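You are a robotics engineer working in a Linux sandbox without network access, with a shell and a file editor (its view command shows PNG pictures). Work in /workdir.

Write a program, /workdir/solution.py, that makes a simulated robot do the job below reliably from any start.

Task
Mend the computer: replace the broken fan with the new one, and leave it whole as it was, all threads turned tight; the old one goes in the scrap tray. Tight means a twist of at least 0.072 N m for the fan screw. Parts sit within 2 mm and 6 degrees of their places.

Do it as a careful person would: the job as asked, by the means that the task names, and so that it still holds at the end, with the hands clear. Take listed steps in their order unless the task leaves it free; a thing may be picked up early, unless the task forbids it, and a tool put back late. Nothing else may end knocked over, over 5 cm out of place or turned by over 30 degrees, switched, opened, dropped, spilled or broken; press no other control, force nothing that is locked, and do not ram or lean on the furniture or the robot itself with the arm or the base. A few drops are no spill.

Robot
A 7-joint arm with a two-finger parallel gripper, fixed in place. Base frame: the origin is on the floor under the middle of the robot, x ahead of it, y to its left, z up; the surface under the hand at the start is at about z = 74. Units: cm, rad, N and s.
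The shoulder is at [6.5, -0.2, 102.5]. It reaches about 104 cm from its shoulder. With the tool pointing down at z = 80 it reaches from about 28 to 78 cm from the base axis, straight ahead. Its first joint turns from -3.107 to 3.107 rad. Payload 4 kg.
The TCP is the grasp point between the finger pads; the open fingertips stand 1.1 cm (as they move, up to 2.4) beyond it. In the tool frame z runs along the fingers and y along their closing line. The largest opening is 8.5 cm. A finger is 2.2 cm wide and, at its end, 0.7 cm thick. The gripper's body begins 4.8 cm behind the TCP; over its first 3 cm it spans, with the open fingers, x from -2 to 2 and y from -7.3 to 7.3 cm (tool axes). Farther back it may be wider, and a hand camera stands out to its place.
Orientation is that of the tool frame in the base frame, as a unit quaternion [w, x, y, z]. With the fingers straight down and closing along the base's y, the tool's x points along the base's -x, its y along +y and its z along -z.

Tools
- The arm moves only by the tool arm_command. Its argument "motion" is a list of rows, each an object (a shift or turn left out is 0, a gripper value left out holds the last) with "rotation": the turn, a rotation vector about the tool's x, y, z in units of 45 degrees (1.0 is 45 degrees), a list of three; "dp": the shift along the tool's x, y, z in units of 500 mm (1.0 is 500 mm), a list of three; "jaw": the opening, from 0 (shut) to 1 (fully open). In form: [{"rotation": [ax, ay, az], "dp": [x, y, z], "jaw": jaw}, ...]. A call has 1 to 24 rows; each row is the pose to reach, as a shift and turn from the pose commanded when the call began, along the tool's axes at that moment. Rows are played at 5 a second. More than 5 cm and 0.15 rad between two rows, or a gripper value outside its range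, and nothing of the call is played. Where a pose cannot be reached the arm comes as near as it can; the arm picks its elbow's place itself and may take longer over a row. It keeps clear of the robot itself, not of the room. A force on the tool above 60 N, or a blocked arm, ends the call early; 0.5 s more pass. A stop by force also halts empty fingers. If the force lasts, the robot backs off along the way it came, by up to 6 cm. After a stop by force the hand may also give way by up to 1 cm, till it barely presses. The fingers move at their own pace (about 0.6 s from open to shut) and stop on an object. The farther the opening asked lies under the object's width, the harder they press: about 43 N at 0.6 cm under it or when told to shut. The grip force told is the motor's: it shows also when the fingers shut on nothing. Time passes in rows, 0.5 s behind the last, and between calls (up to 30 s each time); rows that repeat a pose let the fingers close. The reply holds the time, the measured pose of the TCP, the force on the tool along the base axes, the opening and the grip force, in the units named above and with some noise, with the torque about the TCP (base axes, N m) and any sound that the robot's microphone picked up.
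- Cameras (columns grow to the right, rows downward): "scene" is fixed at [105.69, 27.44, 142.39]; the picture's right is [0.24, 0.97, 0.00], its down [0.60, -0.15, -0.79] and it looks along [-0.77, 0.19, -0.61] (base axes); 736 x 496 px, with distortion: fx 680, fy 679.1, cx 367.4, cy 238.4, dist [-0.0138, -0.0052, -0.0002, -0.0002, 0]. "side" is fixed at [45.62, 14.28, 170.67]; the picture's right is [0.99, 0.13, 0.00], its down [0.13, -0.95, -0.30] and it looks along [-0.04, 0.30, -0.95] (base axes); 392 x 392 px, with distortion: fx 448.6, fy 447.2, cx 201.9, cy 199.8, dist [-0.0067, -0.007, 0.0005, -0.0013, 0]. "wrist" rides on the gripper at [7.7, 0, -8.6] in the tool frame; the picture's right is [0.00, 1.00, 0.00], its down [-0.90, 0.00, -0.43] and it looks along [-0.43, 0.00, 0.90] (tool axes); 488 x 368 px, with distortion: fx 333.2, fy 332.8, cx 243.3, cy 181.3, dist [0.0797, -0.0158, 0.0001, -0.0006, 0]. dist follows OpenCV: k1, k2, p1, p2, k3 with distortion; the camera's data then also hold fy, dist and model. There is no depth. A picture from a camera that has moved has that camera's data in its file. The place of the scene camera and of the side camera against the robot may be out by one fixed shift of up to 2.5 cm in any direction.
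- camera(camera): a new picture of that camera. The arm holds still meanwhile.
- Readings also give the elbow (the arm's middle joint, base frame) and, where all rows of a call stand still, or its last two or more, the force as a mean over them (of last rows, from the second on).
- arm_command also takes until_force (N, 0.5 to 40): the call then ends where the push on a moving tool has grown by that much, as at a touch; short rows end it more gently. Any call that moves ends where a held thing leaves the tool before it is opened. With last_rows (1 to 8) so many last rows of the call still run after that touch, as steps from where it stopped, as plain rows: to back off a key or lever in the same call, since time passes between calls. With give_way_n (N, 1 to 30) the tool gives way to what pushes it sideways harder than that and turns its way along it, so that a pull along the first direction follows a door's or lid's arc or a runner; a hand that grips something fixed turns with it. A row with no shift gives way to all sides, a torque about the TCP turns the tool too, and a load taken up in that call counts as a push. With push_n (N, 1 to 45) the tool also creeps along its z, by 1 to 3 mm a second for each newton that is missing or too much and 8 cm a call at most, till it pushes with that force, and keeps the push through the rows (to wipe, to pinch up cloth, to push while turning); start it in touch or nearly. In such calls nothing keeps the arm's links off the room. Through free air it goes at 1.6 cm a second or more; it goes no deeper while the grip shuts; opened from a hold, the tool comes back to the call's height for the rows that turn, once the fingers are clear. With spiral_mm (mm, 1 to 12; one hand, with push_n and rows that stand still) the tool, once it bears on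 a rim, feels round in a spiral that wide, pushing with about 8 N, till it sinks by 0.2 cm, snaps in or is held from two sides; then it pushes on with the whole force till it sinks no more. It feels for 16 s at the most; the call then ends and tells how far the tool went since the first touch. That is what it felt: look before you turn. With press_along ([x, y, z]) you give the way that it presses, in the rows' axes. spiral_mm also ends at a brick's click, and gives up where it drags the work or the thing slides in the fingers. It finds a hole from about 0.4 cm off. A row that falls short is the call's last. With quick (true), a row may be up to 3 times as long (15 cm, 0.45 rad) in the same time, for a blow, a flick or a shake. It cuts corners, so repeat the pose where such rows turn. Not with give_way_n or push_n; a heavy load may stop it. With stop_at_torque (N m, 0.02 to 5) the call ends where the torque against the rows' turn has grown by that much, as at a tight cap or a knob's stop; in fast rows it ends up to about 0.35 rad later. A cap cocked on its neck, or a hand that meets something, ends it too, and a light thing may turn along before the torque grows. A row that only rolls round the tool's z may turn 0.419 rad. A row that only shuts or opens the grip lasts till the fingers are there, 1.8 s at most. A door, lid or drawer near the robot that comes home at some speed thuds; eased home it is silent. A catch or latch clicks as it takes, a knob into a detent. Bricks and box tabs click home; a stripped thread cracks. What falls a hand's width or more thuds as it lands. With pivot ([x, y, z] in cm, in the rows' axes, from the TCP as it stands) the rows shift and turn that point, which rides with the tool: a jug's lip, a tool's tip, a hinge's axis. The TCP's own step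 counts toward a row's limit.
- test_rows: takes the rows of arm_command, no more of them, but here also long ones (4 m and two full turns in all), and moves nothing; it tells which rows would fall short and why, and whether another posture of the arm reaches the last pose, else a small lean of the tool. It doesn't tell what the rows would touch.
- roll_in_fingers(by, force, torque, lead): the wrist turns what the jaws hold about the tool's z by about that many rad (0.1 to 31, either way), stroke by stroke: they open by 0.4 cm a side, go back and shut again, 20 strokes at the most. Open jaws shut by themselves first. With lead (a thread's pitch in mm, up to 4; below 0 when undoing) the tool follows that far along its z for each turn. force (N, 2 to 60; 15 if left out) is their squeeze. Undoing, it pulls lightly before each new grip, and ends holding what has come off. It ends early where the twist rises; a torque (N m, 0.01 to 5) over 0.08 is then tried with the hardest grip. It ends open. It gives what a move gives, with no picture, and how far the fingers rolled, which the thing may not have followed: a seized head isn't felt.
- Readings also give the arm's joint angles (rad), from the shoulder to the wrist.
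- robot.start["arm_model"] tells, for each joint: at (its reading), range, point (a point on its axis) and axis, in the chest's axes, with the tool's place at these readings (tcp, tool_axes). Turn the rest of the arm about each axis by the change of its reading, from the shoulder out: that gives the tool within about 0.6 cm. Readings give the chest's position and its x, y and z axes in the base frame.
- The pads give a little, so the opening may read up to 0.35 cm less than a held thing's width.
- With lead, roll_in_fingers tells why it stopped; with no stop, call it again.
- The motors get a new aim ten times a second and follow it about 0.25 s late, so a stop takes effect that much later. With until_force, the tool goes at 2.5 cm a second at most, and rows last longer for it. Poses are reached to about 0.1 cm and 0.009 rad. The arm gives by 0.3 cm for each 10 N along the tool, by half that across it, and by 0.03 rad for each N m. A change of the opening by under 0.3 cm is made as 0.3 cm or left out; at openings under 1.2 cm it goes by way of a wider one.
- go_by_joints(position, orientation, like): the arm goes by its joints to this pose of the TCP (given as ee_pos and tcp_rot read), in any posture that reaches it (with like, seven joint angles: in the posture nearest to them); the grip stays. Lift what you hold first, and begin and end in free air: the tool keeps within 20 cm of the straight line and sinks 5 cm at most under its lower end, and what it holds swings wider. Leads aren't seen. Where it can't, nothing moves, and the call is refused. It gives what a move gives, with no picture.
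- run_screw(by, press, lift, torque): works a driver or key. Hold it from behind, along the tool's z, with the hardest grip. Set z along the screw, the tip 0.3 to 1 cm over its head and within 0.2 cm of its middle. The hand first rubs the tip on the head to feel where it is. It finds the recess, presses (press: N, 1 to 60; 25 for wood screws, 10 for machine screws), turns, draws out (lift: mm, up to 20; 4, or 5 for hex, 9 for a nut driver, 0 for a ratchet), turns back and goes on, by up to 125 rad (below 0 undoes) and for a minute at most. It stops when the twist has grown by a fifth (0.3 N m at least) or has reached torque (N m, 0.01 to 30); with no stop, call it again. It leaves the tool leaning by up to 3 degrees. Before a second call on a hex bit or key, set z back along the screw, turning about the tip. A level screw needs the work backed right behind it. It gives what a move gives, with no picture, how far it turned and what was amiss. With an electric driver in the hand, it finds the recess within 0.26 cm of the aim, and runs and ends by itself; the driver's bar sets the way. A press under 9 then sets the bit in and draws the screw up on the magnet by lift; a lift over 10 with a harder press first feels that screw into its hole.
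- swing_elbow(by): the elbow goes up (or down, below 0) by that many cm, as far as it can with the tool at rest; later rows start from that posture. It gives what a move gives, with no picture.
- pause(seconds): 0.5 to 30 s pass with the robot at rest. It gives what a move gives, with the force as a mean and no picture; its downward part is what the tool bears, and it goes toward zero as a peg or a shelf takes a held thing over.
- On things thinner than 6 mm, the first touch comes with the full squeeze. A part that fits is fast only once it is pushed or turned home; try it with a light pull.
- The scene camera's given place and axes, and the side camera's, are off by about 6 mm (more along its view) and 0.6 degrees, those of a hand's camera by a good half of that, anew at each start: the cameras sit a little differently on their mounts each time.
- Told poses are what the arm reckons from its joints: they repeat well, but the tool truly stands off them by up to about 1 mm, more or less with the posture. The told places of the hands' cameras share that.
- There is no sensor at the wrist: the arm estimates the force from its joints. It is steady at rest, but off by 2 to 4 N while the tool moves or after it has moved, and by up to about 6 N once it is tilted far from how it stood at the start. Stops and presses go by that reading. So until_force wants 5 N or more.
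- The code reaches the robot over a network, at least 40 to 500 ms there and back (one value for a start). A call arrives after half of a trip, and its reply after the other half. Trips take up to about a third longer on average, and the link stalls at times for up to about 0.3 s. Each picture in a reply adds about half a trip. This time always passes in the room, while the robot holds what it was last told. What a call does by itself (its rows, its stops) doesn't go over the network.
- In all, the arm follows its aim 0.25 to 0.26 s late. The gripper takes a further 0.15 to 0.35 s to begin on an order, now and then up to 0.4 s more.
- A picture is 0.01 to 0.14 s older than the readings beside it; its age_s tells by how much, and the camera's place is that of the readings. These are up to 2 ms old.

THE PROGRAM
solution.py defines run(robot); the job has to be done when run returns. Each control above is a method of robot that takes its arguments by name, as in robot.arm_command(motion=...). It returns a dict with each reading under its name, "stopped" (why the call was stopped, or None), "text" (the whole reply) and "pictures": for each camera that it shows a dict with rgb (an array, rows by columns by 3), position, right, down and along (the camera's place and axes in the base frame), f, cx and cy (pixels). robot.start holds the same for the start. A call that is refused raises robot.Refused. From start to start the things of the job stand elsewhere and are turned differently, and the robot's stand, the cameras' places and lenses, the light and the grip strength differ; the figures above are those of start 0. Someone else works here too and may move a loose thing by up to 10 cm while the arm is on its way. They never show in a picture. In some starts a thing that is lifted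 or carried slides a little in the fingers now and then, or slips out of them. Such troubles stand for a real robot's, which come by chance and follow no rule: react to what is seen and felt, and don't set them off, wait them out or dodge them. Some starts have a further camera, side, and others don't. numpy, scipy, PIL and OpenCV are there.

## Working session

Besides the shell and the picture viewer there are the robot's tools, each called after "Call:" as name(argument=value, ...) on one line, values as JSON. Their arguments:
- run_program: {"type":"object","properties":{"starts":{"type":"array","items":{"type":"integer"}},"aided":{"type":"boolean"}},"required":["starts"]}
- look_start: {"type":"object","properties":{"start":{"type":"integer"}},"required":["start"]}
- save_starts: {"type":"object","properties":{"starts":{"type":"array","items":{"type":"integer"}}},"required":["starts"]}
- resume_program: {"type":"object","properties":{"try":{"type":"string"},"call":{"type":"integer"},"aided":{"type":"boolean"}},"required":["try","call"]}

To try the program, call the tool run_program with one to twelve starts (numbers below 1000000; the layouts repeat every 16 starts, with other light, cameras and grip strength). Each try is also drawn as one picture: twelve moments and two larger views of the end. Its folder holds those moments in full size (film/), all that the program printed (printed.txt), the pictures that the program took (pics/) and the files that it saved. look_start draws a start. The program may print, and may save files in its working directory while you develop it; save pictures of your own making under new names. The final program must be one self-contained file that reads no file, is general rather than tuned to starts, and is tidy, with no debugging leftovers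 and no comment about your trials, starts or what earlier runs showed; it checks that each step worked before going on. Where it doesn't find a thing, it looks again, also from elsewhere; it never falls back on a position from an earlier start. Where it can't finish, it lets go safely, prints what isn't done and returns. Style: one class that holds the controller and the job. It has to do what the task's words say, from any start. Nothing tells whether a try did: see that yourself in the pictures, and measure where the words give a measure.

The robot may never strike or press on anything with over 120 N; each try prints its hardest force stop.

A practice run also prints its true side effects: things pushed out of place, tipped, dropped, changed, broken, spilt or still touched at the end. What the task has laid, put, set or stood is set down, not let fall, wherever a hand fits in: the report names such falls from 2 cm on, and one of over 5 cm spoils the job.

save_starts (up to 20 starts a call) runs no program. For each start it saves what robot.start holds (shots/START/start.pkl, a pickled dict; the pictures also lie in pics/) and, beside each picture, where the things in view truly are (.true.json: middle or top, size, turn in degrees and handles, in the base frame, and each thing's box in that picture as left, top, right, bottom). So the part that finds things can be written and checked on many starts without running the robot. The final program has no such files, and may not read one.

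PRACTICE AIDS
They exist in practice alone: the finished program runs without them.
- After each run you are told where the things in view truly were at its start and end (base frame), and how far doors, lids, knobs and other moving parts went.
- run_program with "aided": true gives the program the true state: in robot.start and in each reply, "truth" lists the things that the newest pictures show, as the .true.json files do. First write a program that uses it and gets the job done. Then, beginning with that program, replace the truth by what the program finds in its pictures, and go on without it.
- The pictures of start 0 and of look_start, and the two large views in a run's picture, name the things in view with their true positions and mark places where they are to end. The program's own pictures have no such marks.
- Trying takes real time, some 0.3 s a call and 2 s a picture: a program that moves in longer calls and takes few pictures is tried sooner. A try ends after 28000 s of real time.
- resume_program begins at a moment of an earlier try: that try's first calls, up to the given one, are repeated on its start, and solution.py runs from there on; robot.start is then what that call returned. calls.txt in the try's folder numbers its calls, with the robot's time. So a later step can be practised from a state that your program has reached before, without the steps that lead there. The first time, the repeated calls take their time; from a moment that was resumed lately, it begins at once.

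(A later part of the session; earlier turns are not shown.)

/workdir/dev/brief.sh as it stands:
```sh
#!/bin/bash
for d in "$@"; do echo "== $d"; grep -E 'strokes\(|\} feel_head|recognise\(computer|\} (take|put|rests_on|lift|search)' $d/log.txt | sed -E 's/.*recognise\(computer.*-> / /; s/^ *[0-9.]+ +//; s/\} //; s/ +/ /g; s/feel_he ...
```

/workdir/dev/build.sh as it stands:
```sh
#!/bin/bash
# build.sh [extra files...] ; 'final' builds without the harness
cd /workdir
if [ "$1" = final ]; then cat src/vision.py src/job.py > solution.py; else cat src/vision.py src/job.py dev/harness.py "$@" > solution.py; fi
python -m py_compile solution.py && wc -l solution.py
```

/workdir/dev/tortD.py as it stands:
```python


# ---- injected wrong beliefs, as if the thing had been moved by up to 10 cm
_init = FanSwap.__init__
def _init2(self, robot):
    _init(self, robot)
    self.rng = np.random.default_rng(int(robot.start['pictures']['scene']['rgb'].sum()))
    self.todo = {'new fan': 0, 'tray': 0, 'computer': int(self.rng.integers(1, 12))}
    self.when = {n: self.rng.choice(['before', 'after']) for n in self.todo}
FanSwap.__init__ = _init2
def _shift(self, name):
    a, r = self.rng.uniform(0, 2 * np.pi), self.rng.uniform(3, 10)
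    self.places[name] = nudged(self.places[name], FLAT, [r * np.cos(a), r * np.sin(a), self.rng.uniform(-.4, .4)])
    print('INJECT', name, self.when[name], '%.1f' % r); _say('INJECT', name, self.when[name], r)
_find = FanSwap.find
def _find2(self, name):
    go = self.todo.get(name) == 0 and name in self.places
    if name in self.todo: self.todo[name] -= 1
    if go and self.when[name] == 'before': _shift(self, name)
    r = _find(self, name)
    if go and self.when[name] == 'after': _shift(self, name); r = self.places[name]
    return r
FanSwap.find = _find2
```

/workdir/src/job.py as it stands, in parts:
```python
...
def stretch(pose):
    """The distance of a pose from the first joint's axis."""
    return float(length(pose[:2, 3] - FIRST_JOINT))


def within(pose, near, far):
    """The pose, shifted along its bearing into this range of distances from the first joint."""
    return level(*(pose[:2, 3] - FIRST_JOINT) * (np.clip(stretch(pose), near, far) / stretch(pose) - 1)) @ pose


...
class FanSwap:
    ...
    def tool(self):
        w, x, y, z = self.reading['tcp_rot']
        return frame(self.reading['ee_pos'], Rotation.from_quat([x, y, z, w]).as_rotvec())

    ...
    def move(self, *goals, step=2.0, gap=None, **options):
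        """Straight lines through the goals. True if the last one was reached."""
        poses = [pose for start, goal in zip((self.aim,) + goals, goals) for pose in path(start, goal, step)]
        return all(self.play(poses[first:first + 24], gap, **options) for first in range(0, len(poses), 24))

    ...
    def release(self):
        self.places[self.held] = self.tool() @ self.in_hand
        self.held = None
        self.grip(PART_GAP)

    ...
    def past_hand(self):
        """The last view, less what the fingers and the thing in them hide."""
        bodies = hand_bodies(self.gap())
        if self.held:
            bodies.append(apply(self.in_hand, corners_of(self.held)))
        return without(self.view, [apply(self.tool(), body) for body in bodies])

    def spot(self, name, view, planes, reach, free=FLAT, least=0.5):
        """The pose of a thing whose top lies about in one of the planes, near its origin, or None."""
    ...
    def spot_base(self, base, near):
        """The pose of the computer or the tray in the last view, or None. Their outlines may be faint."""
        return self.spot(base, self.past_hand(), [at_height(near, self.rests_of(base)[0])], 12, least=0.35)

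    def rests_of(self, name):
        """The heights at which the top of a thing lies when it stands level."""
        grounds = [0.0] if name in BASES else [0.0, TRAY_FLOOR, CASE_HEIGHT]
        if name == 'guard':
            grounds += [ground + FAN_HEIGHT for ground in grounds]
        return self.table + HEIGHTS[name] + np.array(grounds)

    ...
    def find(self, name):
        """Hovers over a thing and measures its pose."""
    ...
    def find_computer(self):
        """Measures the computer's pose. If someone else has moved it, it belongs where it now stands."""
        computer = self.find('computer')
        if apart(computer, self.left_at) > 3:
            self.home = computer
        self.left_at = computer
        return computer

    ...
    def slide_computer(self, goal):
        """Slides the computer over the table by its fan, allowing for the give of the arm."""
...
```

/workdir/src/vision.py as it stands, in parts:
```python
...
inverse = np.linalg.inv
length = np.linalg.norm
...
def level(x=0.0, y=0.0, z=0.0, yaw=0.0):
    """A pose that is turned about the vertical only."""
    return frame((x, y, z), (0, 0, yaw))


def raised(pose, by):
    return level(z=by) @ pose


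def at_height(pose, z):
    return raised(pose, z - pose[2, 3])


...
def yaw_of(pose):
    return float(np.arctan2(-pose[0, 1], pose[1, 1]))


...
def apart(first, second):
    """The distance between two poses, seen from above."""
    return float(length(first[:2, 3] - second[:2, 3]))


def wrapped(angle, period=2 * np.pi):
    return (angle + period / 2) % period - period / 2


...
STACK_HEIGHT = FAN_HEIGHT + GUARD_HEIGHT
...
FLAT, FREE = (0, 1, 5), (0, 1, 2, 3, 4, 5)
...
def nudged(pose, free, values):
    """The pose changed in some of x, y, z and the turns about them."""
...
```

```bash
cd /workdir && grep -nE 'INJECT|slide_computer|tidy_up|recognise\(computer|rests_on|\} take|search' runs/056_start87/log.txt | cut -c1-200
```

```text
6:  17.2   recognise(computer, (54.69 43.45 78.40 y1.9 t0.0)) -> (54.76 43.41 78.30 y-0.1 t0.3)
12:  21.9     recognise(computer, (54.76 43.41 78.30 y-0.1 t0.3)) -> (54.63 43.40 78.25 y-0.0 t0.3)
42:  71.0       recognise(computer, (55.05 42.83 78.34 y-0.1 t0.0)) -> (55.03 42.78 78.34 y0.1 t0.0)
81: 164.6       recognise(computer, (55.03 42.78 78.34 y0.1 t0.0)) -> (55.03 42.71 78.34 y0.7 t0.0)
110: 220.6       recognise(computer, (55.03 42.71 78.34 y0.7 t0.0)) -> (55.07 42.71 78.34 y0.6 t0.0)
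112:INJECT computer after 9.570020852787113
113: 220.6     slide_computer((56.42 43.81 78.34 y-14.9 t0.0)) {
119: 224.1         recognise(computer, (62.33 48.95 78.34 y-14.9 t0.0)) -> (55.02 42.69 78.34 y0.5 t0.0)
124: 227.4         recognise(computer, (55.02 42.69 78.34 y0.5 t0.0)) -> (55.07 42.73 78.34 y0.6 t0.0)
133: 235.2       } take -> True
148: 249.1         recognise(computer, (56.28 43.89 78.34 y-14.6 t0.4)) -> (56.31 43.87 78.34 y-14.5 t0.0)
157: 256.5       } take -> True
172: 268.1         recognise(computer, (56.37 43.92 78.34 y-15.5 t0.4)) -> (56.42 43.84 78.34 y-15.1 t0.0)
174: 268.1     } slide_computer -> None
212: 375.1       recognise(computer, (56.42 43.84 78.34 y-15.1 t0.0)) -> (56.38 43.84 78.34 y-15.2 t0.0)
243:INJECT tray after 4.005728234961888
259: 449.4   } take -> True
281: 475.1   rests_on(stack, tray) {
291: 479.6   } rests_on -> True
301:INJECT new fan after 6.223653226493258
309: 489.4   } take -> False
331: 507.1   } take -> True
350: 528.9   rests_on(new fan, computer) {
360: 533.1   } rests_on -> True
377: 546.3   } take -> True
396: 569.1   rests_on(guard, computer) {
406: 572.8   } rests_on -> True
413: 572.8       recognise(computer, (56.40 43.82 78.34 y-15.2 t0.0)) -> (56.38 43.82 78.34 y-15.2 t0.0)
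450: 675.5       recognise(computer, (56.38 43.82 78.34 y-15.2 t0.0)) -> (56.32 43.83 78.34 y-15.3 t0.0)
487: 775.1       recognise(computer, (56.32 43.83 78.34 y-15.3 t0.0)) -> (56.27 43.82 78.34 y-15.3 t0.0)
526: 892.3       recognise(computer, (56.27 43.82 78.34 y-15.3 t0.0)) -> (56.27 43.75 78.34 y-15.5 t0.0)
556: 987.9 tidy_up() {
564:1002.6     recognise(computer, (56.27 43.75 78.34 y-15.5 t0.0)) -> (56.26 43.75 78.34 y-15.6 t0.0)
566:1002.6   slide_computer((62.33 48.95 78.34 y-14.9 t0.0)) {
570:1002.6       recognise(computer, (56.26 43.75 78.34 y-15.6 t0.0)) -> (56.26 43.75 78.34 y-15.6 t0.0)
579:1011.8     } take -> True
594:1039.2       recognise(computer, (60.50 47.98 78.31 y-14.9 t0.5)) -> (60.53 47.91 78.34 y-13.8 t0.0)
603:1046.6     } take -> True
618:1066.6       recognise(computer, (60.61 48.40 78.34 y-14.8 t0.5)) -> (60.53 48.39 78.34 y-13.8 t0.0)
627:1074.6     } take -> True
636:1086.8   } slide_computer -> None
637:1086.8   rests_on(guard, computer) {
647:1092.7   } rests_on -> False
```

```bash
cd /workdir && sed -n 627,660p runs/056_start87/log.txt | cut -c1-260; cat dev/moved.py; ls runs/056_start87; grep -n "find('computer')\|find_computer\|slide_computer\|left_at\|self.home" src/job.py
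```

```text
1074.6     } take -> True
1076.2     move((62.33 48.95 80.43 y75.1 t0.0), step=0.150) -> False p[60.63, 48.42, 80.43] e[0. 0. 0.] F[-4.4, -2.0, 3.1] gap6.00/34  ['out of reach, approached as far as the arm can: row 5 (row 5: joint 4 at its end (1 is at the shoulder); short by 0.4 cm an
1077.7     move((62.35 48.91 80.43 y75.0 t0.1), step=0.150) -> False p[60.65, 48.44, 80.43] e[0. 0. 0.] F[-7.7, -2.4, 3.2] gap6.00/34  ['out of reach, approached as far as the arm can: row 4 (row 4: joint 4 at its end (1 is at the shoulder); short by 0.3 cm an
1079.2     move((62.35 48.91 80.43 y75.0 t0.2), step=0.150) -> False p[60.67, 48.44, 80.43] e[0. 0. 0.] F[-10.5, -4.0, 5.3] gap6.00/35  ['out of reach, approached as far as the arm can: row 4 (row 4: joint 4 at its end (1 is at the shoulder); short by 0.3 cm a
1080.7     move((62.35 48.91 80.43 y75.0 t0.2), step=0.150) -> False p[60.68, 48.44, 80.43] e[0. 0. 0.] F[-15.3, -5.3, 6.0] gap6.00/35  ['out of reach, approached as far as the arm can: row 4 (row 4: joint 4 at its end (1 is at the shoulder); short by 0.3 cm a
1082.2     move((62.35 48.91 80.43 y75.0 t0.1), step=0.150) -> False p[60.68, 48.44, 80.43] e[0. 0. 0.] F[-22.4, -8.6, 7.7] gap6.00/34  ['out of reach, approached as far as the arm can: row 4 (row 4: joint 4 at its end (1 is at the shoulder); short by 0.3 cm a
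1083.6     move((62.35 48.91 80.43 y75.0 t0.1), step=0.150) -> False p[60.69, 48.56, 80.43] e[0. 0. 0.] F[-27.2, -9.9, 8.2] gap6.00/35  ['out of reach, approached as far as the arm can: row 4 (row 4: joint 4 at its end (1 is at the shoulder); short by 0.3 cm a
1084.5     move((60.69 48.56 80.43 y75.5 t0.4)) -> True p[60.69, 48.56, 80.43] e[0. 0. 0.] F[-27.3, -10.1, 8.2] gap6.00/34  
1086.8     grip(7.400) -> None p[60.69, 48.61, 80.43] e[0.   0.05 0.  ] F[0.7, 0.3, 1.3] gap7.39/0  
1086.8   } slide_computer -> None
1086.8   rests_on(guard, computer) {
1086.8     find(guard) {
1088.8         move((60.68 48.54 82.93 y75.5 t0.4), (60.68 48.54 86.94 y75.5 t0.4), step=1.200) -> False p[62.12, 48.13, 84.82] e[0. 0. 0.] F[-0.3, -0.8, 0.4] gap7.39/0  ['out of reach, approached as far as the arm can: row 6 (row 6: joint 4 at its end (1 is a
1092.7         move((59.09 47.14 86.94 y75.5 t0.0), step=2.500) -> True p[59.05, 47.08, 86.88] e[-0.04 -0.06 -0.06] F[0.9, -0.4, -0.1] gap7.39/0  
1092.7       travel((59.09 47.14 86.94 y75.5 t0.0)) -> True p[59.05, 47.08, 86.88] e[-0.04 -0.06 -0.06] F[0.9, -0.4, -0.1] gap7.39/0   J[0.894, 1.386, 1.892, 0.354, -1.812, 1.855, -2.368]
               PIC wrist new[60.7, 48.7, 79.1] y-104.0 t0; guard[60.7, 48.6, 80.3] y-14.0 t0; screw[57.6, 46.9, 79.5] y150.0 t0; screw[63.6, 50.5, 79.5] y115.0 t0; bro[37.6, 50.6, 75.1] y71.0 t0; compu[60.6, 48.7, 77.2] y-14.0 t0;
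1092.7         spot(guard, view, [1:(60.69 48.56 80.65 y-14.5 t0.4)], 4, n6) -> (60.66 48.59 80.63 y-14.2 t0.2) sup 0.84
1092.7       recognise(guard, (60.69 48.56 80.65 y-14.5 t0.4)) -> (60.66 48.58 80.64 y-14.2 t0.0)
1092.7     } find -> (60.66 48.58 80.64 y-14.2 t0.0)
1092.7     spot(computer, view, [1:(60.69 48.57 78.34 y-14.5 t0.4)], 12, least=0.350) -> (60.58 48.47 78.34 y-14.1 t0.4) sup 0.97
1092.7   } rests_on -> False
1092.7 stand_clear() {
1095.7   move((54.61 43.16 94.94 y75.5 t0.0)) -> True p[54.53, 43.17, 94.96] e[-0.08  0.01  0.02] F[-0.9, 0.2, -0.3] gap7.39/0  
1095.7 } stand_clear -> None
import re,glob,numpy as np,sys
n=0
for d in sorted(glob.glob('/workdir/runs/'+(sys.argv[1] if len(sys.argv)>1 else '*'))):
    try: t=open(d+'/log.txt').read()
    except OSError: continue
    n+=1
    t=t.split('take(new fan')[0]
    for key in ('new','compu'):
        p=np.array([[float(x) for x in m.split(',')] for m in re.findall(key+r'\[([^\]]*)\]',t)])
        if len(p)>1:
            j=np.linalg.norm(np.diff(p[:,:2],axis=0),axis=1)
            if j.max()>(0.3 if key=='new' else 1.3): print(d.split('/')[-1],key,p[j.argmax()],p[j.argmax()+1])
print(n)
calls.txt
film
film.png
log.txt
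pics
printed.txt
solution.py
82:        self.home = self.left_at = None
245:        free = FLAT if name in BASES and self.home is not None else FREE
255:        if self.home is not None and tilt_of(pose) < 0.05 and abs(pose[2, 3] - rest) < 0.2:
302:    def find_computer(self):
304:        computer = self.find('computer')
305:        if apart(computer, self.left_at) > 3:
306:            self.home = computer
307:        self.left_at = computer
319:        computer = self.find('computer')
337:        self.home = self.left_at = self.places['computer'] = max(
341:        if first and apart(first[0], self.home) < 6:
342:            self.camera_shifts['scene'] = self.home[:2, 3] - first[0][:2, 3]
354:        computer = self.find_computer()
357:            self.slide_computer(within(computer, 0, stretch(computer) - far - 0.8))
560:    def slide_computer(self, goal):
563:            computer = self.find('computer')
576:                self.left_at = self.places['computer'] = self.tool() @ self.in_hand @ level(z=-STACK_HEIGHT)
603:        self.find_computer()
604:        self.slide_computer(self.home)
```

```bash
cd /workdir && python dev/moved.py; grep -l -i "someone\|moved" runs/*/printed.txt runs/*/calls.txt 2>/dev/null | head; sed -n 1,12p runs/055_start1013/calls.txt | cut -c1-220
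```

```text
028_start24 compu [50.  52.9 77.2] [48.8 51.2 77.2]
028_start29 compu [55.  47.9 77.2] [53.8 46.5 77.2]
035_start13 compu [55.  47.9 77.2] [53.9 46.7 77.2]
035_start8 compu [50.  52.9 77.2] [48.7 51.3 77.2]
038_start13 compu [55.  47.9 77.2] [53.8 46.7 77.2]
038_start8 compu [50.  52.9 77.2] [48.6 51.3 77.2]
040_start56 compu [49.9 52.8 77.2] [48.7 51.4 77.2]
042_start61 compu [55.  47.8 77.2] [53.8 46.5 77.2]
049_start72 compu [50.  52.9 77.2] [48.8 51.3 77.2]
049_start77 compu [55.  47.9 77.2] [53.8 46.6 77.2]
056_start87 compu [55.  42.8 77.2] [56.3 44.  77.2]
91
runs/037_start8/printed.txt
runs/045_start68/printed.txt
1 5.2 s swing_elbow
2 11.0 s arm_command
3 15.0 s arm_command
4 15.4 s camera
5 17.7 s swing_elbow
6 20.3 s arm_command
7 20.7 s camera
8 24.1 s swing_elbow
9 25.3 s arm_command
10 25.8 s camera
11 29.2 s swing_elbow
12 32.8 s arm_command
```

```bash
cd /workdir && python - <<'EOF'
p='src/job.py'
s=open(p).read()
def rep(a,b):
    global s
    assert s.count(a)==1,(a,s.count(a))
    s=s.replace(a,b)
rep('''        """Measures the computer's pose. If someone else has moved it, it belongs where it now stands."""
        computer = self.find('computer')
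        if apart(computer, self.left_at) > 3:
            self.home = computer
''','''        """Measures the computer's pose. If someone else has moved it, the place where it belongs moves along."""
        computer = self.find('computer')
        if apart(computer, self.left_at) > 3:
            self.home = computer @ inverse(self.left_at) @ self.home
''')
rep('''        return self.spot(base, self.past_hand(), [at_height(near, self.rests_of(base)[0])], 12, least=0.35)
''','''        plane = level(*near[:2, 3], self.rests_of(base)[0], yaw_of(near))
        return self.spot(base, self.past_hand(), [plane], 12, least=0.35)
''')
rep('''            self.slide_computer(within(computer, 0, stretch(computer) - far - 0.8))
''','''            self.slide_computer(stretch(computer) - far - 0.8)
''')
rep('''    def slide_computer(self, goal):
        """Slides the computer over the table by its fan, allowing for the give of the arm."""
        for _ in range(3):
            computer = self.find('computer')
            if apart(computer, goal) < 0.12 and abs(wrapped(yaw_of(computer) - yaw_of(goal))) < 0.02:
                return
''','''    def slide_computer(self, farthest=np.inf):
        """Slides the computer by its fan to where it belongs, or from there to within this distance of the arm."""
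        for leeway in (0.12, 0.12, 0.25, 0.5, 1.0):
            computer = self.find_computer()
            goal = within(self.home, 0, farthest)
            if apart(computer, goal) < leeway and abs(wrapped(yaw_of(computer) - yaw_of(goal))) < leeway / 6:
                return
''')
rep('''            if self.held:
                self.left_at = self.places['computer'] = self.tool() @ self.in_hand @ level(z=-STACK_HEIGHT)
                self.release()
''','''            if self.held:
                self.release()
            self.left_at = self.places['computer'] = raised(self.places['stack'], -STACK_HEIGHT)
        raise RuntimeError('the computer does not slide to its place')
''')
rep('''        self.find_computer()
        self.slide_computer(self.home)
''','''        self.slide_computer()
''')
open(p,'w').write(s)
EOF
awk 'length>120' src/*.py; dev/build.sh dev/tortD.py; sed -n '/def slide_computer/,/the job/p' src/job.py
```

```text
1019 solution.py
    def slide_computer(self, farthest=np.inf):
        """Slides the computer by its fan to where it belongs, or from there to within this distance of the arm."""
        for leeway in (0.12, 0.12, 0.25, 0.5, 1.0):
            computer = self.find_computer()
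            goal = within(self.home, 0, farthest)
            if apart(computer, goal) < leeway and abs(wrapped(yaw_of(computer) - yaw_of(goal))) < leeway / 6:
                return
            self.places['stack'] = raised(computer, STACK_HEIGHT)
            if not self.take('stack'):
                continue
            end = goal @ inverse(computer) @ self.tool()
            for _ in range(6):
                miss, askew = end[:3, 3] - self.tool()[:3, 3], wrapped(yaw_of(end) - yaw_of(self.tool()))
                if self.held and (length(miss[:2]) > 0.06 or abs(askew) > 0.01):
                    self.move(nudged(self.aim, FLAT, [*miss[:2], askew]), step=0.15)
            self.move(self.tool())
            if self.held:
                self.release()
            self.left_at = self.places['computer'] = raised(self.places['stack'], -STACK_HEIGHT)
        raise RuntimeError('the computer does not slide to its place')

    # ------------------------------------------------------------ the job
```

```bash
cd /workdir && python - <<'EOF'
p='src/job.py'
s=open(p).read()
a='''                if self.held and (length(miss[:2]) > 0.06 or abs(askew) > 0.01):
                    self.move(nudged(self.aim, FLAT, [*miss[:2], askew]), step=0.15)
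'''
b='''                there = length(miss[:2]) < 0.06 and abs(askew) < 0.01
                if there or not self.move(nudged(self.aim, FLAT, [*miss[:2], askew]), step=0.15):
                    break
'''
assert s.count(a)==1
open(p,'w').write(s.replace(a,b))
EOF
dev/build.sh dev/tortD.py
```

```text
1020 solution.py
```

Call:
run_program(starts=[87,88,93,83,85,86,89,91], aided=true)

```text
start 87: the program ran to its end; ended at 963 s after 359 calls; force stops 0; side effects: none; picture: runs/057_start87/film.png
truly, at the start (base frame, cm): new fan middle [33.1, 38.4, 74.7], turned -80.0 degrees; finger guard middle [55.0, 42.9, 80.3], turned 0.0 degrees; fan screw middle [52.6, 40.4, 79.5], turned 0.0 degrees; fan screw middle [57.5, 45.3, 79.5], turned 0.0 degrees; broken fan middle [55.0, 42.9, 79.1], turned 0.0 degrees; scrap tray top [37.3, 50.6, 74.4], turned -18.0 degrees
truly, at the end (base frame, cm): new fan middle [55.1, 43.0, 79.1], turned -90.0 degrees; finger guard middle [55.0, 42.9, 80.3], turned 0.0 degrees; fan screw middle [52.6, 40.5, 79.5], turned 132.0 degrees; fan screw middle [57.5, 45.4, 79.5], turned 156.0 degrees; broken fan middle [37.7, 50.6, 75.1], turned 72.0 degrees; scrap tray top [37.3, 50.6, 74.4], turned -18.0 degrees; scrap tray middle [37.3, 50.6, 75.1], turned -18.0 degrees; mini computer middle [55.0, 43.0, 77.2], turned 0.0 degrees; leaflet middle [51.9, 78.5, 87.3], turned 3.0 degrees; yellow cross screwdriver middle [72.0, 37.6, 75.5], turned 25.0 degrees
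INJECT computer after 9.6
INJECT tray after 4.0
INJECT new fan after 6.2
The new fan is fitted, its screws are tight and the old one lies in the tray.

start 88: the program ran to its end; ended at 1091 s after 364 calls; force stops 0; side effects: none; picture: runs/057_start88/film.png
truly, at the start (base frame, cm): new fan middle [26.6, 44.3, 74.7], turned 38.0 degrees; finger guard middle [50.0, 52.9, 80.3], turned 0.0 degrees; fan screw middle [47.6, 50.4, 79.5], turned 0.0 degrees; fan screw middle [52.5, 55.3, 79.5], turned 0.0 degrees; broken fan middle [50.0, 52.9, 79.1], turned 0.0 degrees; scrap tray top [28.8, 64.0, 74.4], turned -5.0 degrees
truly, at the end (base frame, cm): new fan middle [50.0, 52.9, 79.1], turned 0.0 degrees; finger guard middle [50.0, 52.9, 80.3], turned 0.0 degrees; fan screw middle [47.5, 50.4, 79.5], turned 117.0 degrees; fan screw middle [52.4, 55.3, 79.5], turned 133.0 degrees; broken fan middle [28.6, 64.3, 75.1], turned 85.0 degrees; scrap tray top [28.8, 64.0, 74.4], turned -5.0 degrees; scrap tray middle [28.8, 64.0, 75.1], turned -5.0 degrees; mini computer middle [50.0, 52.9, 77.2], turned 0.0 degrees; leaflet middle [63.2, 78.8, 87.3], turned 20.0 degrees
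INJECT tray after 10.0
INJECT new fan before 4.7
INJECT computer before 4.4
The new fan is fitted, its screws are tight and the old one lies in the tray.

start 93: the program ran to its end; ended at 984 s after 378 calls; force stops 0; side effects: none; picture: runs/057_start93/film.png
truly, at the start (base frame, cm): new fan middle [39.6, 40.0, 74.7], turned -134.0 degrees; finger guard middle [55.0, 47.9, 80.3], turned 0.0 degrees; fan screw middle [52.6, 45.4, 79.5], turned 0.0 degrees; fan screw middle [57.5, 50.3, 79.5], turned 0.0 degrees; broken fan middle [55.0, 47.9, 79.1], turned 0.0 degrees; scrap tray top [36.2, 52.5, 74.4], turned 82.0 degrees; scrap tray middle [36.2, 52.5, 75.1], turned 82.0 degrees
truly, at the end (base frame, cm): new fan middle [55.0, 48.0, 79.1], turned 180.0 degrees; finger guard middle [55.0, 47.9, 80.3], turned 0.0 degrees; fan screw middle [52.5, 45.5, 79.5], turned 156.0 degrees; fan screw middle [57.5, 50.4, 79.5], turned 158.0 degrees; broken fan middle [36.5, 52.7, 75.1], turned 82.0 degrees; scrap tray top [36.2, 52.5, 74.4], turned 82.0 degrees; scrap tray middle [36.2, 52.5, 75.1], turned 82.0 degrees; mini computer middle [55.0, 48.0, 77.2], turned 0.0 degrees; leaflet middle [66.1, 68.7, 87.3], turned 6.0 degrees; yellow cross screwdriver middle [72.0, 43.4, 75.5], turned 28.0 degrees
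INJECT computer before 8.8
INJECT tray after 5.5
INJECT new fan after 8.4
The new fan is fitted, its screws are tight and the old one lies in the tray.

start 83: the program ran to its end; ended at 1075 s after 375 calls; force stops 0; side effects: none; picture: runs/057_start83/film.png
truly, at the start (base frame, cm): new fan middle [27.0, 31.4, 74.7], turned -58.0 degrees; finger guard middle [40.0, 37.9, 80.3], turned 0.0 degrees; fan screw middle [37.6, 35.4, 79.5], turned 0.0 degrees; fan screw middle [42.5, 40.3, 79.5], turned 0.0 degrees; broken fan middle [40.0, 37.9, 79.1], turned 0.0 degrees; scrap tray top [13.7, 35.8, 74.4], turned 177.0 degrees; scrap tray middle [13.7, 35.8, 75.1], turned 177.0 degrees
truly, at the end (base frame, cm): new fan middle [40.0, 37.9, 79.1], turned -90.0 degrees; finger guard middle [39.9, 37.8, 80.3], turned 0.0 degrees; fan screw middle [37.5, 35.4, 79.5], turned 112.0 degrees; fan screw middle [42.4, 40.3, 79.5], turned 128.0 degrees; broken fan middle [13.8, 35.9, 75.1], turned 87.0 degrees; scrap tray top [13.7, 35.8, 74.4], turned 177.0 degrees; scrap tray middle [13.7, 35.8, 75.1], turned 177.0 degrees; mini computer middle [39.9, 37.8, 77.2], turned 0.0 degrees; leaflet middle [45.9, 62.5, 87.3], turned -2.0 degrees
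INJECT computer after 3.9
INJECT tray before 9.8
INJECT new fan after 9.8
The new fan is fitted, its screws are tight and the old one lies in the tray.

start 85: the program ran to its end; ended at 957 s after 367 calls; force stops 0; side effects: none; picture: runs/057_start85/film.png
truly, at the start (base frame, cm): new fan middle [19.1, 50.9, 74.7], turned -85.0 degrees; finger guard middle [45.0, 42.9, 80.3], turned 0.0 degrees; fan screw middle [42.6, 40.4, 79.5], turned 0.0 degrees; fan screw middle [47.5, 45.3, 79.5], turned 0.0 degrees; broken fan middle [45.0, 42.9, 79.1], turned 0.0 degrees; scrap tray top [30.3, 54.6, 74.4], turned -7.0 degrees
truly, at the end (base frame, cm): new fan middle [45.2, 42.9, 79.1], turned -90.0 degrees; finger guard middle [45.1, 42.8, 80.3], turned 0.0 degrees; fan screw middle [42.7, 40.4, 79.5], turned 151.0 degrees; fan screw middle [47.6, 45.3, 79.5], turned 131.0 degrees; broken fan middle [30.1, 54.9, 75.1], turned 84.0 degrees; scrap tray top [30.3, 54.6, 74.4], turned -7.0 degrees; scrap tray middle [30.3, 54.6, 75.1], turned -7.0 degrees; leaflet middle [41.9, 72.6, 87.3], turned -1.0 degrees; mini computer middle [45.1, 42.8, 77.2], turned 0.0 degrees; yellow cross screwdriver middle [61.3, 38.2, 75.5], turned 31.0 degrees
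INJECT tray before 4.8
INJECT new fan after 7.1
INJECT computer after 4.7
The new fan is fitted, its screws are tight and the old one lies in the tray.

start 86: the program ran to its end; ended at 953 s after 378 calls; force stops 0; side effects: none; picture: runs/057_start86/film.png
truly, at the start (base frame, cm): new fan middle [33.1, 40.0, 74.7], turned 107.0 degrees; finger guard middle [45.0, 37.9, 80.3], turned 0.0 degrees; fan screw middle [42.6, 35.4, 79.5], turned 0.0 degrees; fan screw middle [47.5, 40.3, 79.5], turned 0.0 degrees; broken fan middle [45.0, 37.9, 79.1], turned 0.0 degrees; scrap tray top [19.8, 42.7, 74.4], turned 91.0 degrees; mini computer middle [45.0, 37.9, 77.2], turned 0.0 degrees; yellow cross screwdriver middle [62.6, 32.9, 75.5], turned 32.0 degrees
truly, at the end (base frame, cm): new fan middle [45.1, 38.0, 79.1], turned 90.0 degrees; finger guard middle [45.0, 37.9, 80.3], turned 0.0 degrees; fan screw middle [42.6, 35.5, 79.5], turned -76.0 degrees; fan screw middle [47.5, 40.4, 79.5], turned 134.0 degrees; broken fan middle [19.7, 42.5, 75.1], turned 2.0 degrees; scrap tray top [19.8, 42.7, 74.4], turned 91.0 degrees; scrap tray middle [19.8, 42.7, 75.1], turned 91.0 degrees; mini computer middle [45.0, 37.9, 77.2], turned 0.0 degrees; leaflet middle [43.6, 66.2, 87.3], turned -4.0 degrees
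INJECT computer before 3.9
INJECT tray after 7.2
INJECT new fan after 4.1
The new fan is fitted, its screws are tight and the old one lies in the tray.

start 89: the program ran to its end; ended at 966 s after 385 calls; force stops 0; side effects: none; picture: runs/057_start89/film.png
truly, at the start (base frame, cm): new fan middle [29.5, 37.2, 74.7], turned -95.0 degrees; finger guard middle [50.0, 42.9, 80.3], turned 0.0 degrees; fan screw middle [47.6, 40.4, 79.5], turned 0.0 degrees; fan screw middle [52.5, 45.3, 79.5], turned 0.0 degrees; broken fan middle [50.0, 42.9, 79.1], turned 0.0 degrees; scrap tray top [29.3, 52.0, 74.4], turned -6.0 degrees; yellow cross screwdriver middle [67.5, 37.4, 75.5], turned 25.0 degrees; mini computer middle [50.0, 42.9, 77.2], turned 0.0 degrees
truly, at the end (base frame, cm): new fan middle [49.8, 42.9, 79.1], turned 180.0 degrees; finger guard middle [49.8, 42.8, 80.3], turned 0.0 degrees; fan screw middle [47.3, 40.4, 79.5], turned 88.0 degrees; fan screw middle [52.2, 45.3, 79.5], turned 157.0 degrees; broken fan middle [29.5, 52.2, 75.1], turned 84.0 degrees; scrap tray top [29.3, 52.0, 74.4], turned -6.0 degrees; scrap tray middle [29.3, 52.0, 75.1], turned -6.0 degrees; mini computer middle [49.8, 42.8, 77.2], turned 0.0 degrees; leaflet middle [49.1, 77.9, 87.3], turned -3.0 degrees; yellow cross screwdriver middle [67.5, 37.4, 75.5], turned 25.0 degrees
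INJECT computer after 3.4
INJECT tray after 5.2
INJECT new fan after 4.7
The new fan is fitted, its screws are tight and the old one lies in the tray.

start 91: the program ran to its end; ended at 1037 s after 385 calls; force stops 0; side effects: none; picture: runs/057_start91/film.png
truly, at the start (base frame, cm): new fan middle [26.5, 38.2, 74.7], turned 108.0 degrees; finger guard middle [40.0, 47.9, 80.3], turned 0.0 degrees; fan screw middle [37.6, 45.4, 79.5], turned 0.0 degrees; fan screw middle [42.5, 50.3, 79.5], turned 0.0 degrees; broken fan middle [40.0, 47.9, 79.1], turned 0.0 degrees; scrap tray top [24.0, 56.5, 74.4], turned -24.0 degrees; yellow cross screwdriver middle [58.0, 42.4, 75.5], turned 36.0 degrees; mini computer middle [40.0, 47.9, 77.2], turned 0.0 degrees
truly, at the end (base frame, cm): new fan middle [40.1, 47.9, 79.1], turned 90.0 degrees; finger guard middle [40.1, 47.8, 80.3], turned 0.0 degrees; fan screw middle [37.6, 45.4, 79.5], turned 132.0 degrees; fan screw middle [42.5, 50.3, 79.5], turned 125.0 degrees; broken fan middle [23.7, 56.5, 75.1], turned 66.0 degrees; scrap tray top [24.0, 56.5, 74.4], turned -24.0 degrees; scrap tray middle [24.0, 56.5, 75.1], turned -24.0 degrees; mini computer middle [40.1, 47.9, 77.2], turned 0.0 degrees; leaflet middle [36.3, 80.5, 87.3], turned -13.0 degrees; yellow cross screwdriver middle [58.0, 42.4, 75.5], turned 36.0 degrees
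INJECT tray after 3.8
INJECT new fan after 5.9
INJECT computer after 8.1
The new fan is fitted, its screws are tight and the old one lies in the tray.
```

```bash
cd /workdir && dev/brief.sh runs/057_start86 runs/057_start89 | cut -c1-1500; cat dev/track2.py; grep -E "PIC" runs/057_start86/log.txt | grep -oE 'screw\[42\.[0-9], 35\.[0-9], [0-9.]+\] y[-0-9.]+' | uniq
```

```text
== runs/057_start86
 (45.26 38.07 77.74 y-0.1) (45.22 38.11 77.84 y-0.0) (44.94 37.87 y0.1) h0.389 s9 (44.92 37.73 y0.5) h0.659 s3 (44.91 37.74 y0.4) (44.93 37.73 y0.5) h0.689 s4 (44.93 37.74 y0.5) h0.399 s9 (44.96 37.66 y-0.1) h0.709 s4 take lift put rests_on take:False take lift put rests_on take lift put rests_on (44.96 37.66 y-0.1) h0.709 s8 (44.85 37.68 y-0.8) h0.389 s8 (44.78 37.66 y-1.1) h0.709 s8 (44.69 37.73 y-0.2) h0.369 s8 (44.67 37.74 y-0.3) take (44.96 37.85 y-0.2) rests_on rests_on 
== runs/057_start89
 (49.80 42.71 y0.4) (49.89 42.75 y0.4) (49.88 42.85 y0.6) h0.379 s9 (49.82 42.74 y0.9) h0.699 s4 (49.78 42.69 y0.8) h0.409 s9 (49.70 42.61 y0.9) hNone (49.70 42.67 y0.8) (49.69 42.63 y0.9) h0.699 s4 take lift put rests_on take:False take lift put rests_on take lift put rests_on (49.66 42.61 y1.0) h0.699 s9 (49.51 42.51 y0.4) h0.369 s8 (49.41 42.42 y0.3) h0.689 s8 (49.19 42.45 y1.4) h0.379 s8 (49.12 42.34 y1.4) take (49.87 42.89 y0.2) take (49.66 42.79 y0.5) rests_on rests_on 
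import sys,glob,json,numpy as np
from PIL import Image
exec(open('/workdir/dev/final_050.py').read())
for d in sys.argv[2:]:
    x,y=map(float,sys.argv[1].split(','))
    last=level(x,y,78.4); out=[]
    for f in sorted(glob.glob(d+'/pics/*_wrist.png'))[1:]:
        p=json.load(open(f[:-4]+'.json')); p['rgb']=np.array(Image.open(f).convert('RGB'))
        v=make_view(p)
        c=sweep(v,COMPUTER,level(*last[:2,3],78.4),5,0.1)
        pose=facing_like(fit(v,COMPUTER,c[0][1],FREE),last)
        if support(v,COMPUTER,pose)>0.5:
            last=pose; out.append('%s:(%.1f %.1f %.0f)'%(f.split('/')[-1][:3],*pose[:2,3],np.degrees(yaw_of(pose))))
    print(d,' '.join(out))
screw[42.6, 35.4, 79.5] y0.0
screw[42.6, 35.5, 79.5] y0.0
screw[42.6, 35.3, 79.9] y149.0
screw[42.5, 35.3, 79.9] y-31.0
screw[42.5, 35.3, 79.9] y-25.0
screw[42.6, 35.3, 79.9] y-26.0
screw[42.5, 35.3, 79.9] y-26.0
screw[42.5, 35.3, 80.6] y-26.0
screw[42.6, 35.3, 83.0] y-25.0
screw[42.6, 35.3, 82.0] y-26.0
screw[42.5, 35.3, 79.9] y-24.0
screw[42.4, 35.3, 79.5] y-19.0
screw[42.3, 35.3, 79.5] y-86.0
screw[42.3, 35.3, 79.5] y-77.0
screw[42.3, 35.3, 79.5] y-76.0
screw[42.6, 35.5, 79.5] y-76.0
```

```bash
cd /workdir && dev/build.sh dev/tortA.py
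```

```text
1031 solution.py
```

Call:
run_program(starts=[1013,92,94,95], aided=true)

```text
start 1013: the program ran to its end; ended at 1123 s after 379 calls; force stops 0; side effects: none; picture: runs/058_start1013/film.png
truly, at the start (base frame, cm): new fan middle [19.1, 50.9, 74.7], turned -85.0 degrees; finger guard middle [45.0, 42.9, 80.3], turned 0.0 degrees; fan screw middle [42.6, 40.4, 79.5], turned 0.0 degrees; fan screw middle [47.5, 45.3, 79.5], turned 0.0 degrees; broken fan middle [45.0, 42.9, 79.1], turned 0.0 degrees; scrap tray top [30.3, 54.6, 74.4], turned -7.0 degrees; mini computer middle [45.0, 42.9, 77.2], turned 0.0 degrees; yellow cross screwdriver middle [61.3, 38.2, 75.5], turned 31.0 degrees
truly, at the end (base frame, cm): new fan middle [45.1, 42.9, 79.1], turned -90.0 degrees; finger guard middle [45.1, 42.8, 80.3], turned 0.0 degrees; fan screw middle [42.6, 40.4, 79.5], turned 131.0 degrees; fan screw middle [47.6, 45.3, 79.5], turned 135.0 degrees; broken fan middle [30.6, 54.7, 75.1], turned 83.0 degrees; scrap tray top [30.3, 54.6, 74.4], turned -7.0 degrees; scrap tray middle [30.3, 54.6, 75.1], turned -7.0 degrees; leaflet middle [41.9, 72.6, 87.3], turned -1.0 degrees; mini computer middle [45.1, 42.9, 77.2], turned 0.0 degrees; yellow cross screwdriver middle [61.3, 38.2, 75.5], turned 31.0 degrees
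INJECT stack h 3.9
The stack slipped out of the fingers.
INJECT new fan h 1.9
The new fan slipped out of the fingers.
INJECT guard h 3.0
The guard slipped out of the fingers.
The new fan is fitted, its screws are tight and the old one lies in the tray.

start 92: the program ran to its end; ended at 1147 s after 438 calls; force stops 0; side effects: none; picture: runs/058_start92/film.png
truly, at the start (base frame, cm): new fan middle [25.0, 35.6, 74.7], turned 178.0 degrees; finger guard middle [45.0, 42.9, 80.3], turned 0.0 degrees; fan screw middle [42.6, 40.4, 79.5], turned 0.0 degrees; fan screw middle [47.5, 45.3, 79.5], turned 0.0 degrees; broken fan middle [45.0, 42.9, 79.1], turned 0.0 degrees; scrap tray top [26.0, 51.5, 74.4], turned -27.0 degrees
truly, at the end (base frame, cm): new fan middle [45.1, 43.0, 79.1], turned 179.0 degrees; finger guard middle [45.0, 42.8, 80.3], turned -1.0 degrees; fan screw middle [42.5, 40.5, 79.5], turned 114.0 degrees; fan screw middle [47.5, 45.3, 79.5], turned 151.0 degrees; broken fan middle [26.3, 51.5, 75.1], turned 63.0 degrees; scrap tray top [26.0, 51.5, 74.4], turned -27.0 degrees; scrap tray middle [26.0, 51.5, 75.1], turned -27.0 degrees; mini computer middle [45.0, 42.9, 77.2], turned -1.0 degrees; leaflet middle [49.0, 76.0, 87.3], turned 14.0 degrees; yellow cross screwdriver middle [62.1, 38.0, 75.5], turned 35.0 degrees
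INJECT stack h 1.2
INJECT guard h 0.9
The guard slipped out of the fingers.
INJECT new fan h 2.0
The new fan slipped out of the fingers.
The new fan is fitted, its screws are tight and the old one lies in the tray.

start 94: the program ran to its end; ended at 944 s after 384 calls; force stops 1, the hardest at 60 N; side effects: none; picture: runs/058_start94/film.png
truly, at the start (base frame, cm): new fan middle [27.6, 33.3, 74.7], turned 21.0 degrees; finger guard middle [45.0, 37.9, 80.3], turned 0.0 degrees; fan screw middle [42.6, 35.4, 79.5], turned 0.0 degrees; fan screw middle [47.5, 40.3, 79.5], turned 0.0 degrees; broken fan middle [45.0, 37.9, 79.1], turned 0.0 degrees; scrap tray top [28.3, 46.7, 74.4], turned -13.0 degrees; mini computer middle [45.0, 37.9, 77.2], turned 0.0 degrees; yellow cross screwdriver middle [66.0, 33.1, 75.5], turned 39.0 degrees
truly, at the end (base frame, cm): new fan middle [45.1, 37.9, 79.1], turned 0.0 degrees; finger guard middle [45.1, 37.9, 80.3], turned 0.0 degrees; fan screw middle [42.6, 35.4, 79.5], turned 147.0 degrees; fan screw middle [47.5, 40.3, 79.5], turned 153.0 degrees; broken fan middle [28.5, 46.9, 75.1], turned 78.0 degrees; scrap tray top [28.3, 46.8, 74.4], turned -13.0 degrees; scrap tray middle [28.3, 46.8, 75.1], turned -13.0 degrees; mini computer middle [45.1, 37.9, 77.2], turned 0.0 degrees; leaflet middle [44.4, 70.6, 87.3], turned 15.0 degrees; yellow cross screwdriver middle [66.0, 33.1, 75.5], turned 39.0 degrees
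INJECT stack h 1.1
INJECT new fan h 2.0
The new fan slipped out of the fingers.
INJECT guard h 2.2
The guard slipped out of the fingers.
The new fan is fitted, its screws are tight and the old one lies in the tray.

start 95: the program ran to its end; ended at 972 s after 381 calls; force stops 0; side effects: none; picture: runs/058_start95/film.png
truly, at the start (base frame, cm): new fan middle [23.5, 30.4, 74.7], turned -105.0 degrees; finger guard middle [45.0, 37.9, 80.3], turned 0.0 degrees; fan screw middle [42.6, 35.4, 79.5], turned 0.0 degrees; fan screw middle [47.5, 40.3, 79.5], turned 0.0 degrees; broken fan middle [45.0, 37.9, 79.1], turned 0.0 degrees; scrap tray top [24.4, 43.6, 74.4], turned 7.0 degrees; mini computer middle [45.0, 37.9, 77.2], turned 0.0 degrees; yellow cross screwdriver middle [66.2, 40.2, 75.5], turned 14.0 degrees
truly, at the end (base frame, cm): new fan middle [45.1, 38.0, 79.1], turned 180.0 degrees; finger guard middle [45.0, 37.9, 80.3], turned 0.0 degrees; fan screw middle [42.6, 35.5, 79.5], turned 123.0 degrees; fan screw middle [47.5, 40.4, 79.5], turned 178.0 degrees; broken fan middle [24.5, 43.4, 75.1], turned 7.0 degrees; scrap tray top [24.4, 43.6, 74.4], turned 7.0 degrees; scrap tray middle [24.4, 43.6, 75.1], turned 7.0 degrees; mini computer middle [45.0, 38.0, 77.2], turned 0.0 degrees; leaflet middle [40.2, 73.1, 87.3], turned 19.0 degrees
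INJECT stack h 3.6
The stack slipped out of the fingers.
INJECT new fan h 2.3
The new fan slipped out of the fingers.
INJECT guard h 2.5
The guard slipped out of the fingers.
The new fan is fitted, its screws are tight and the old one lies in the tray.
```

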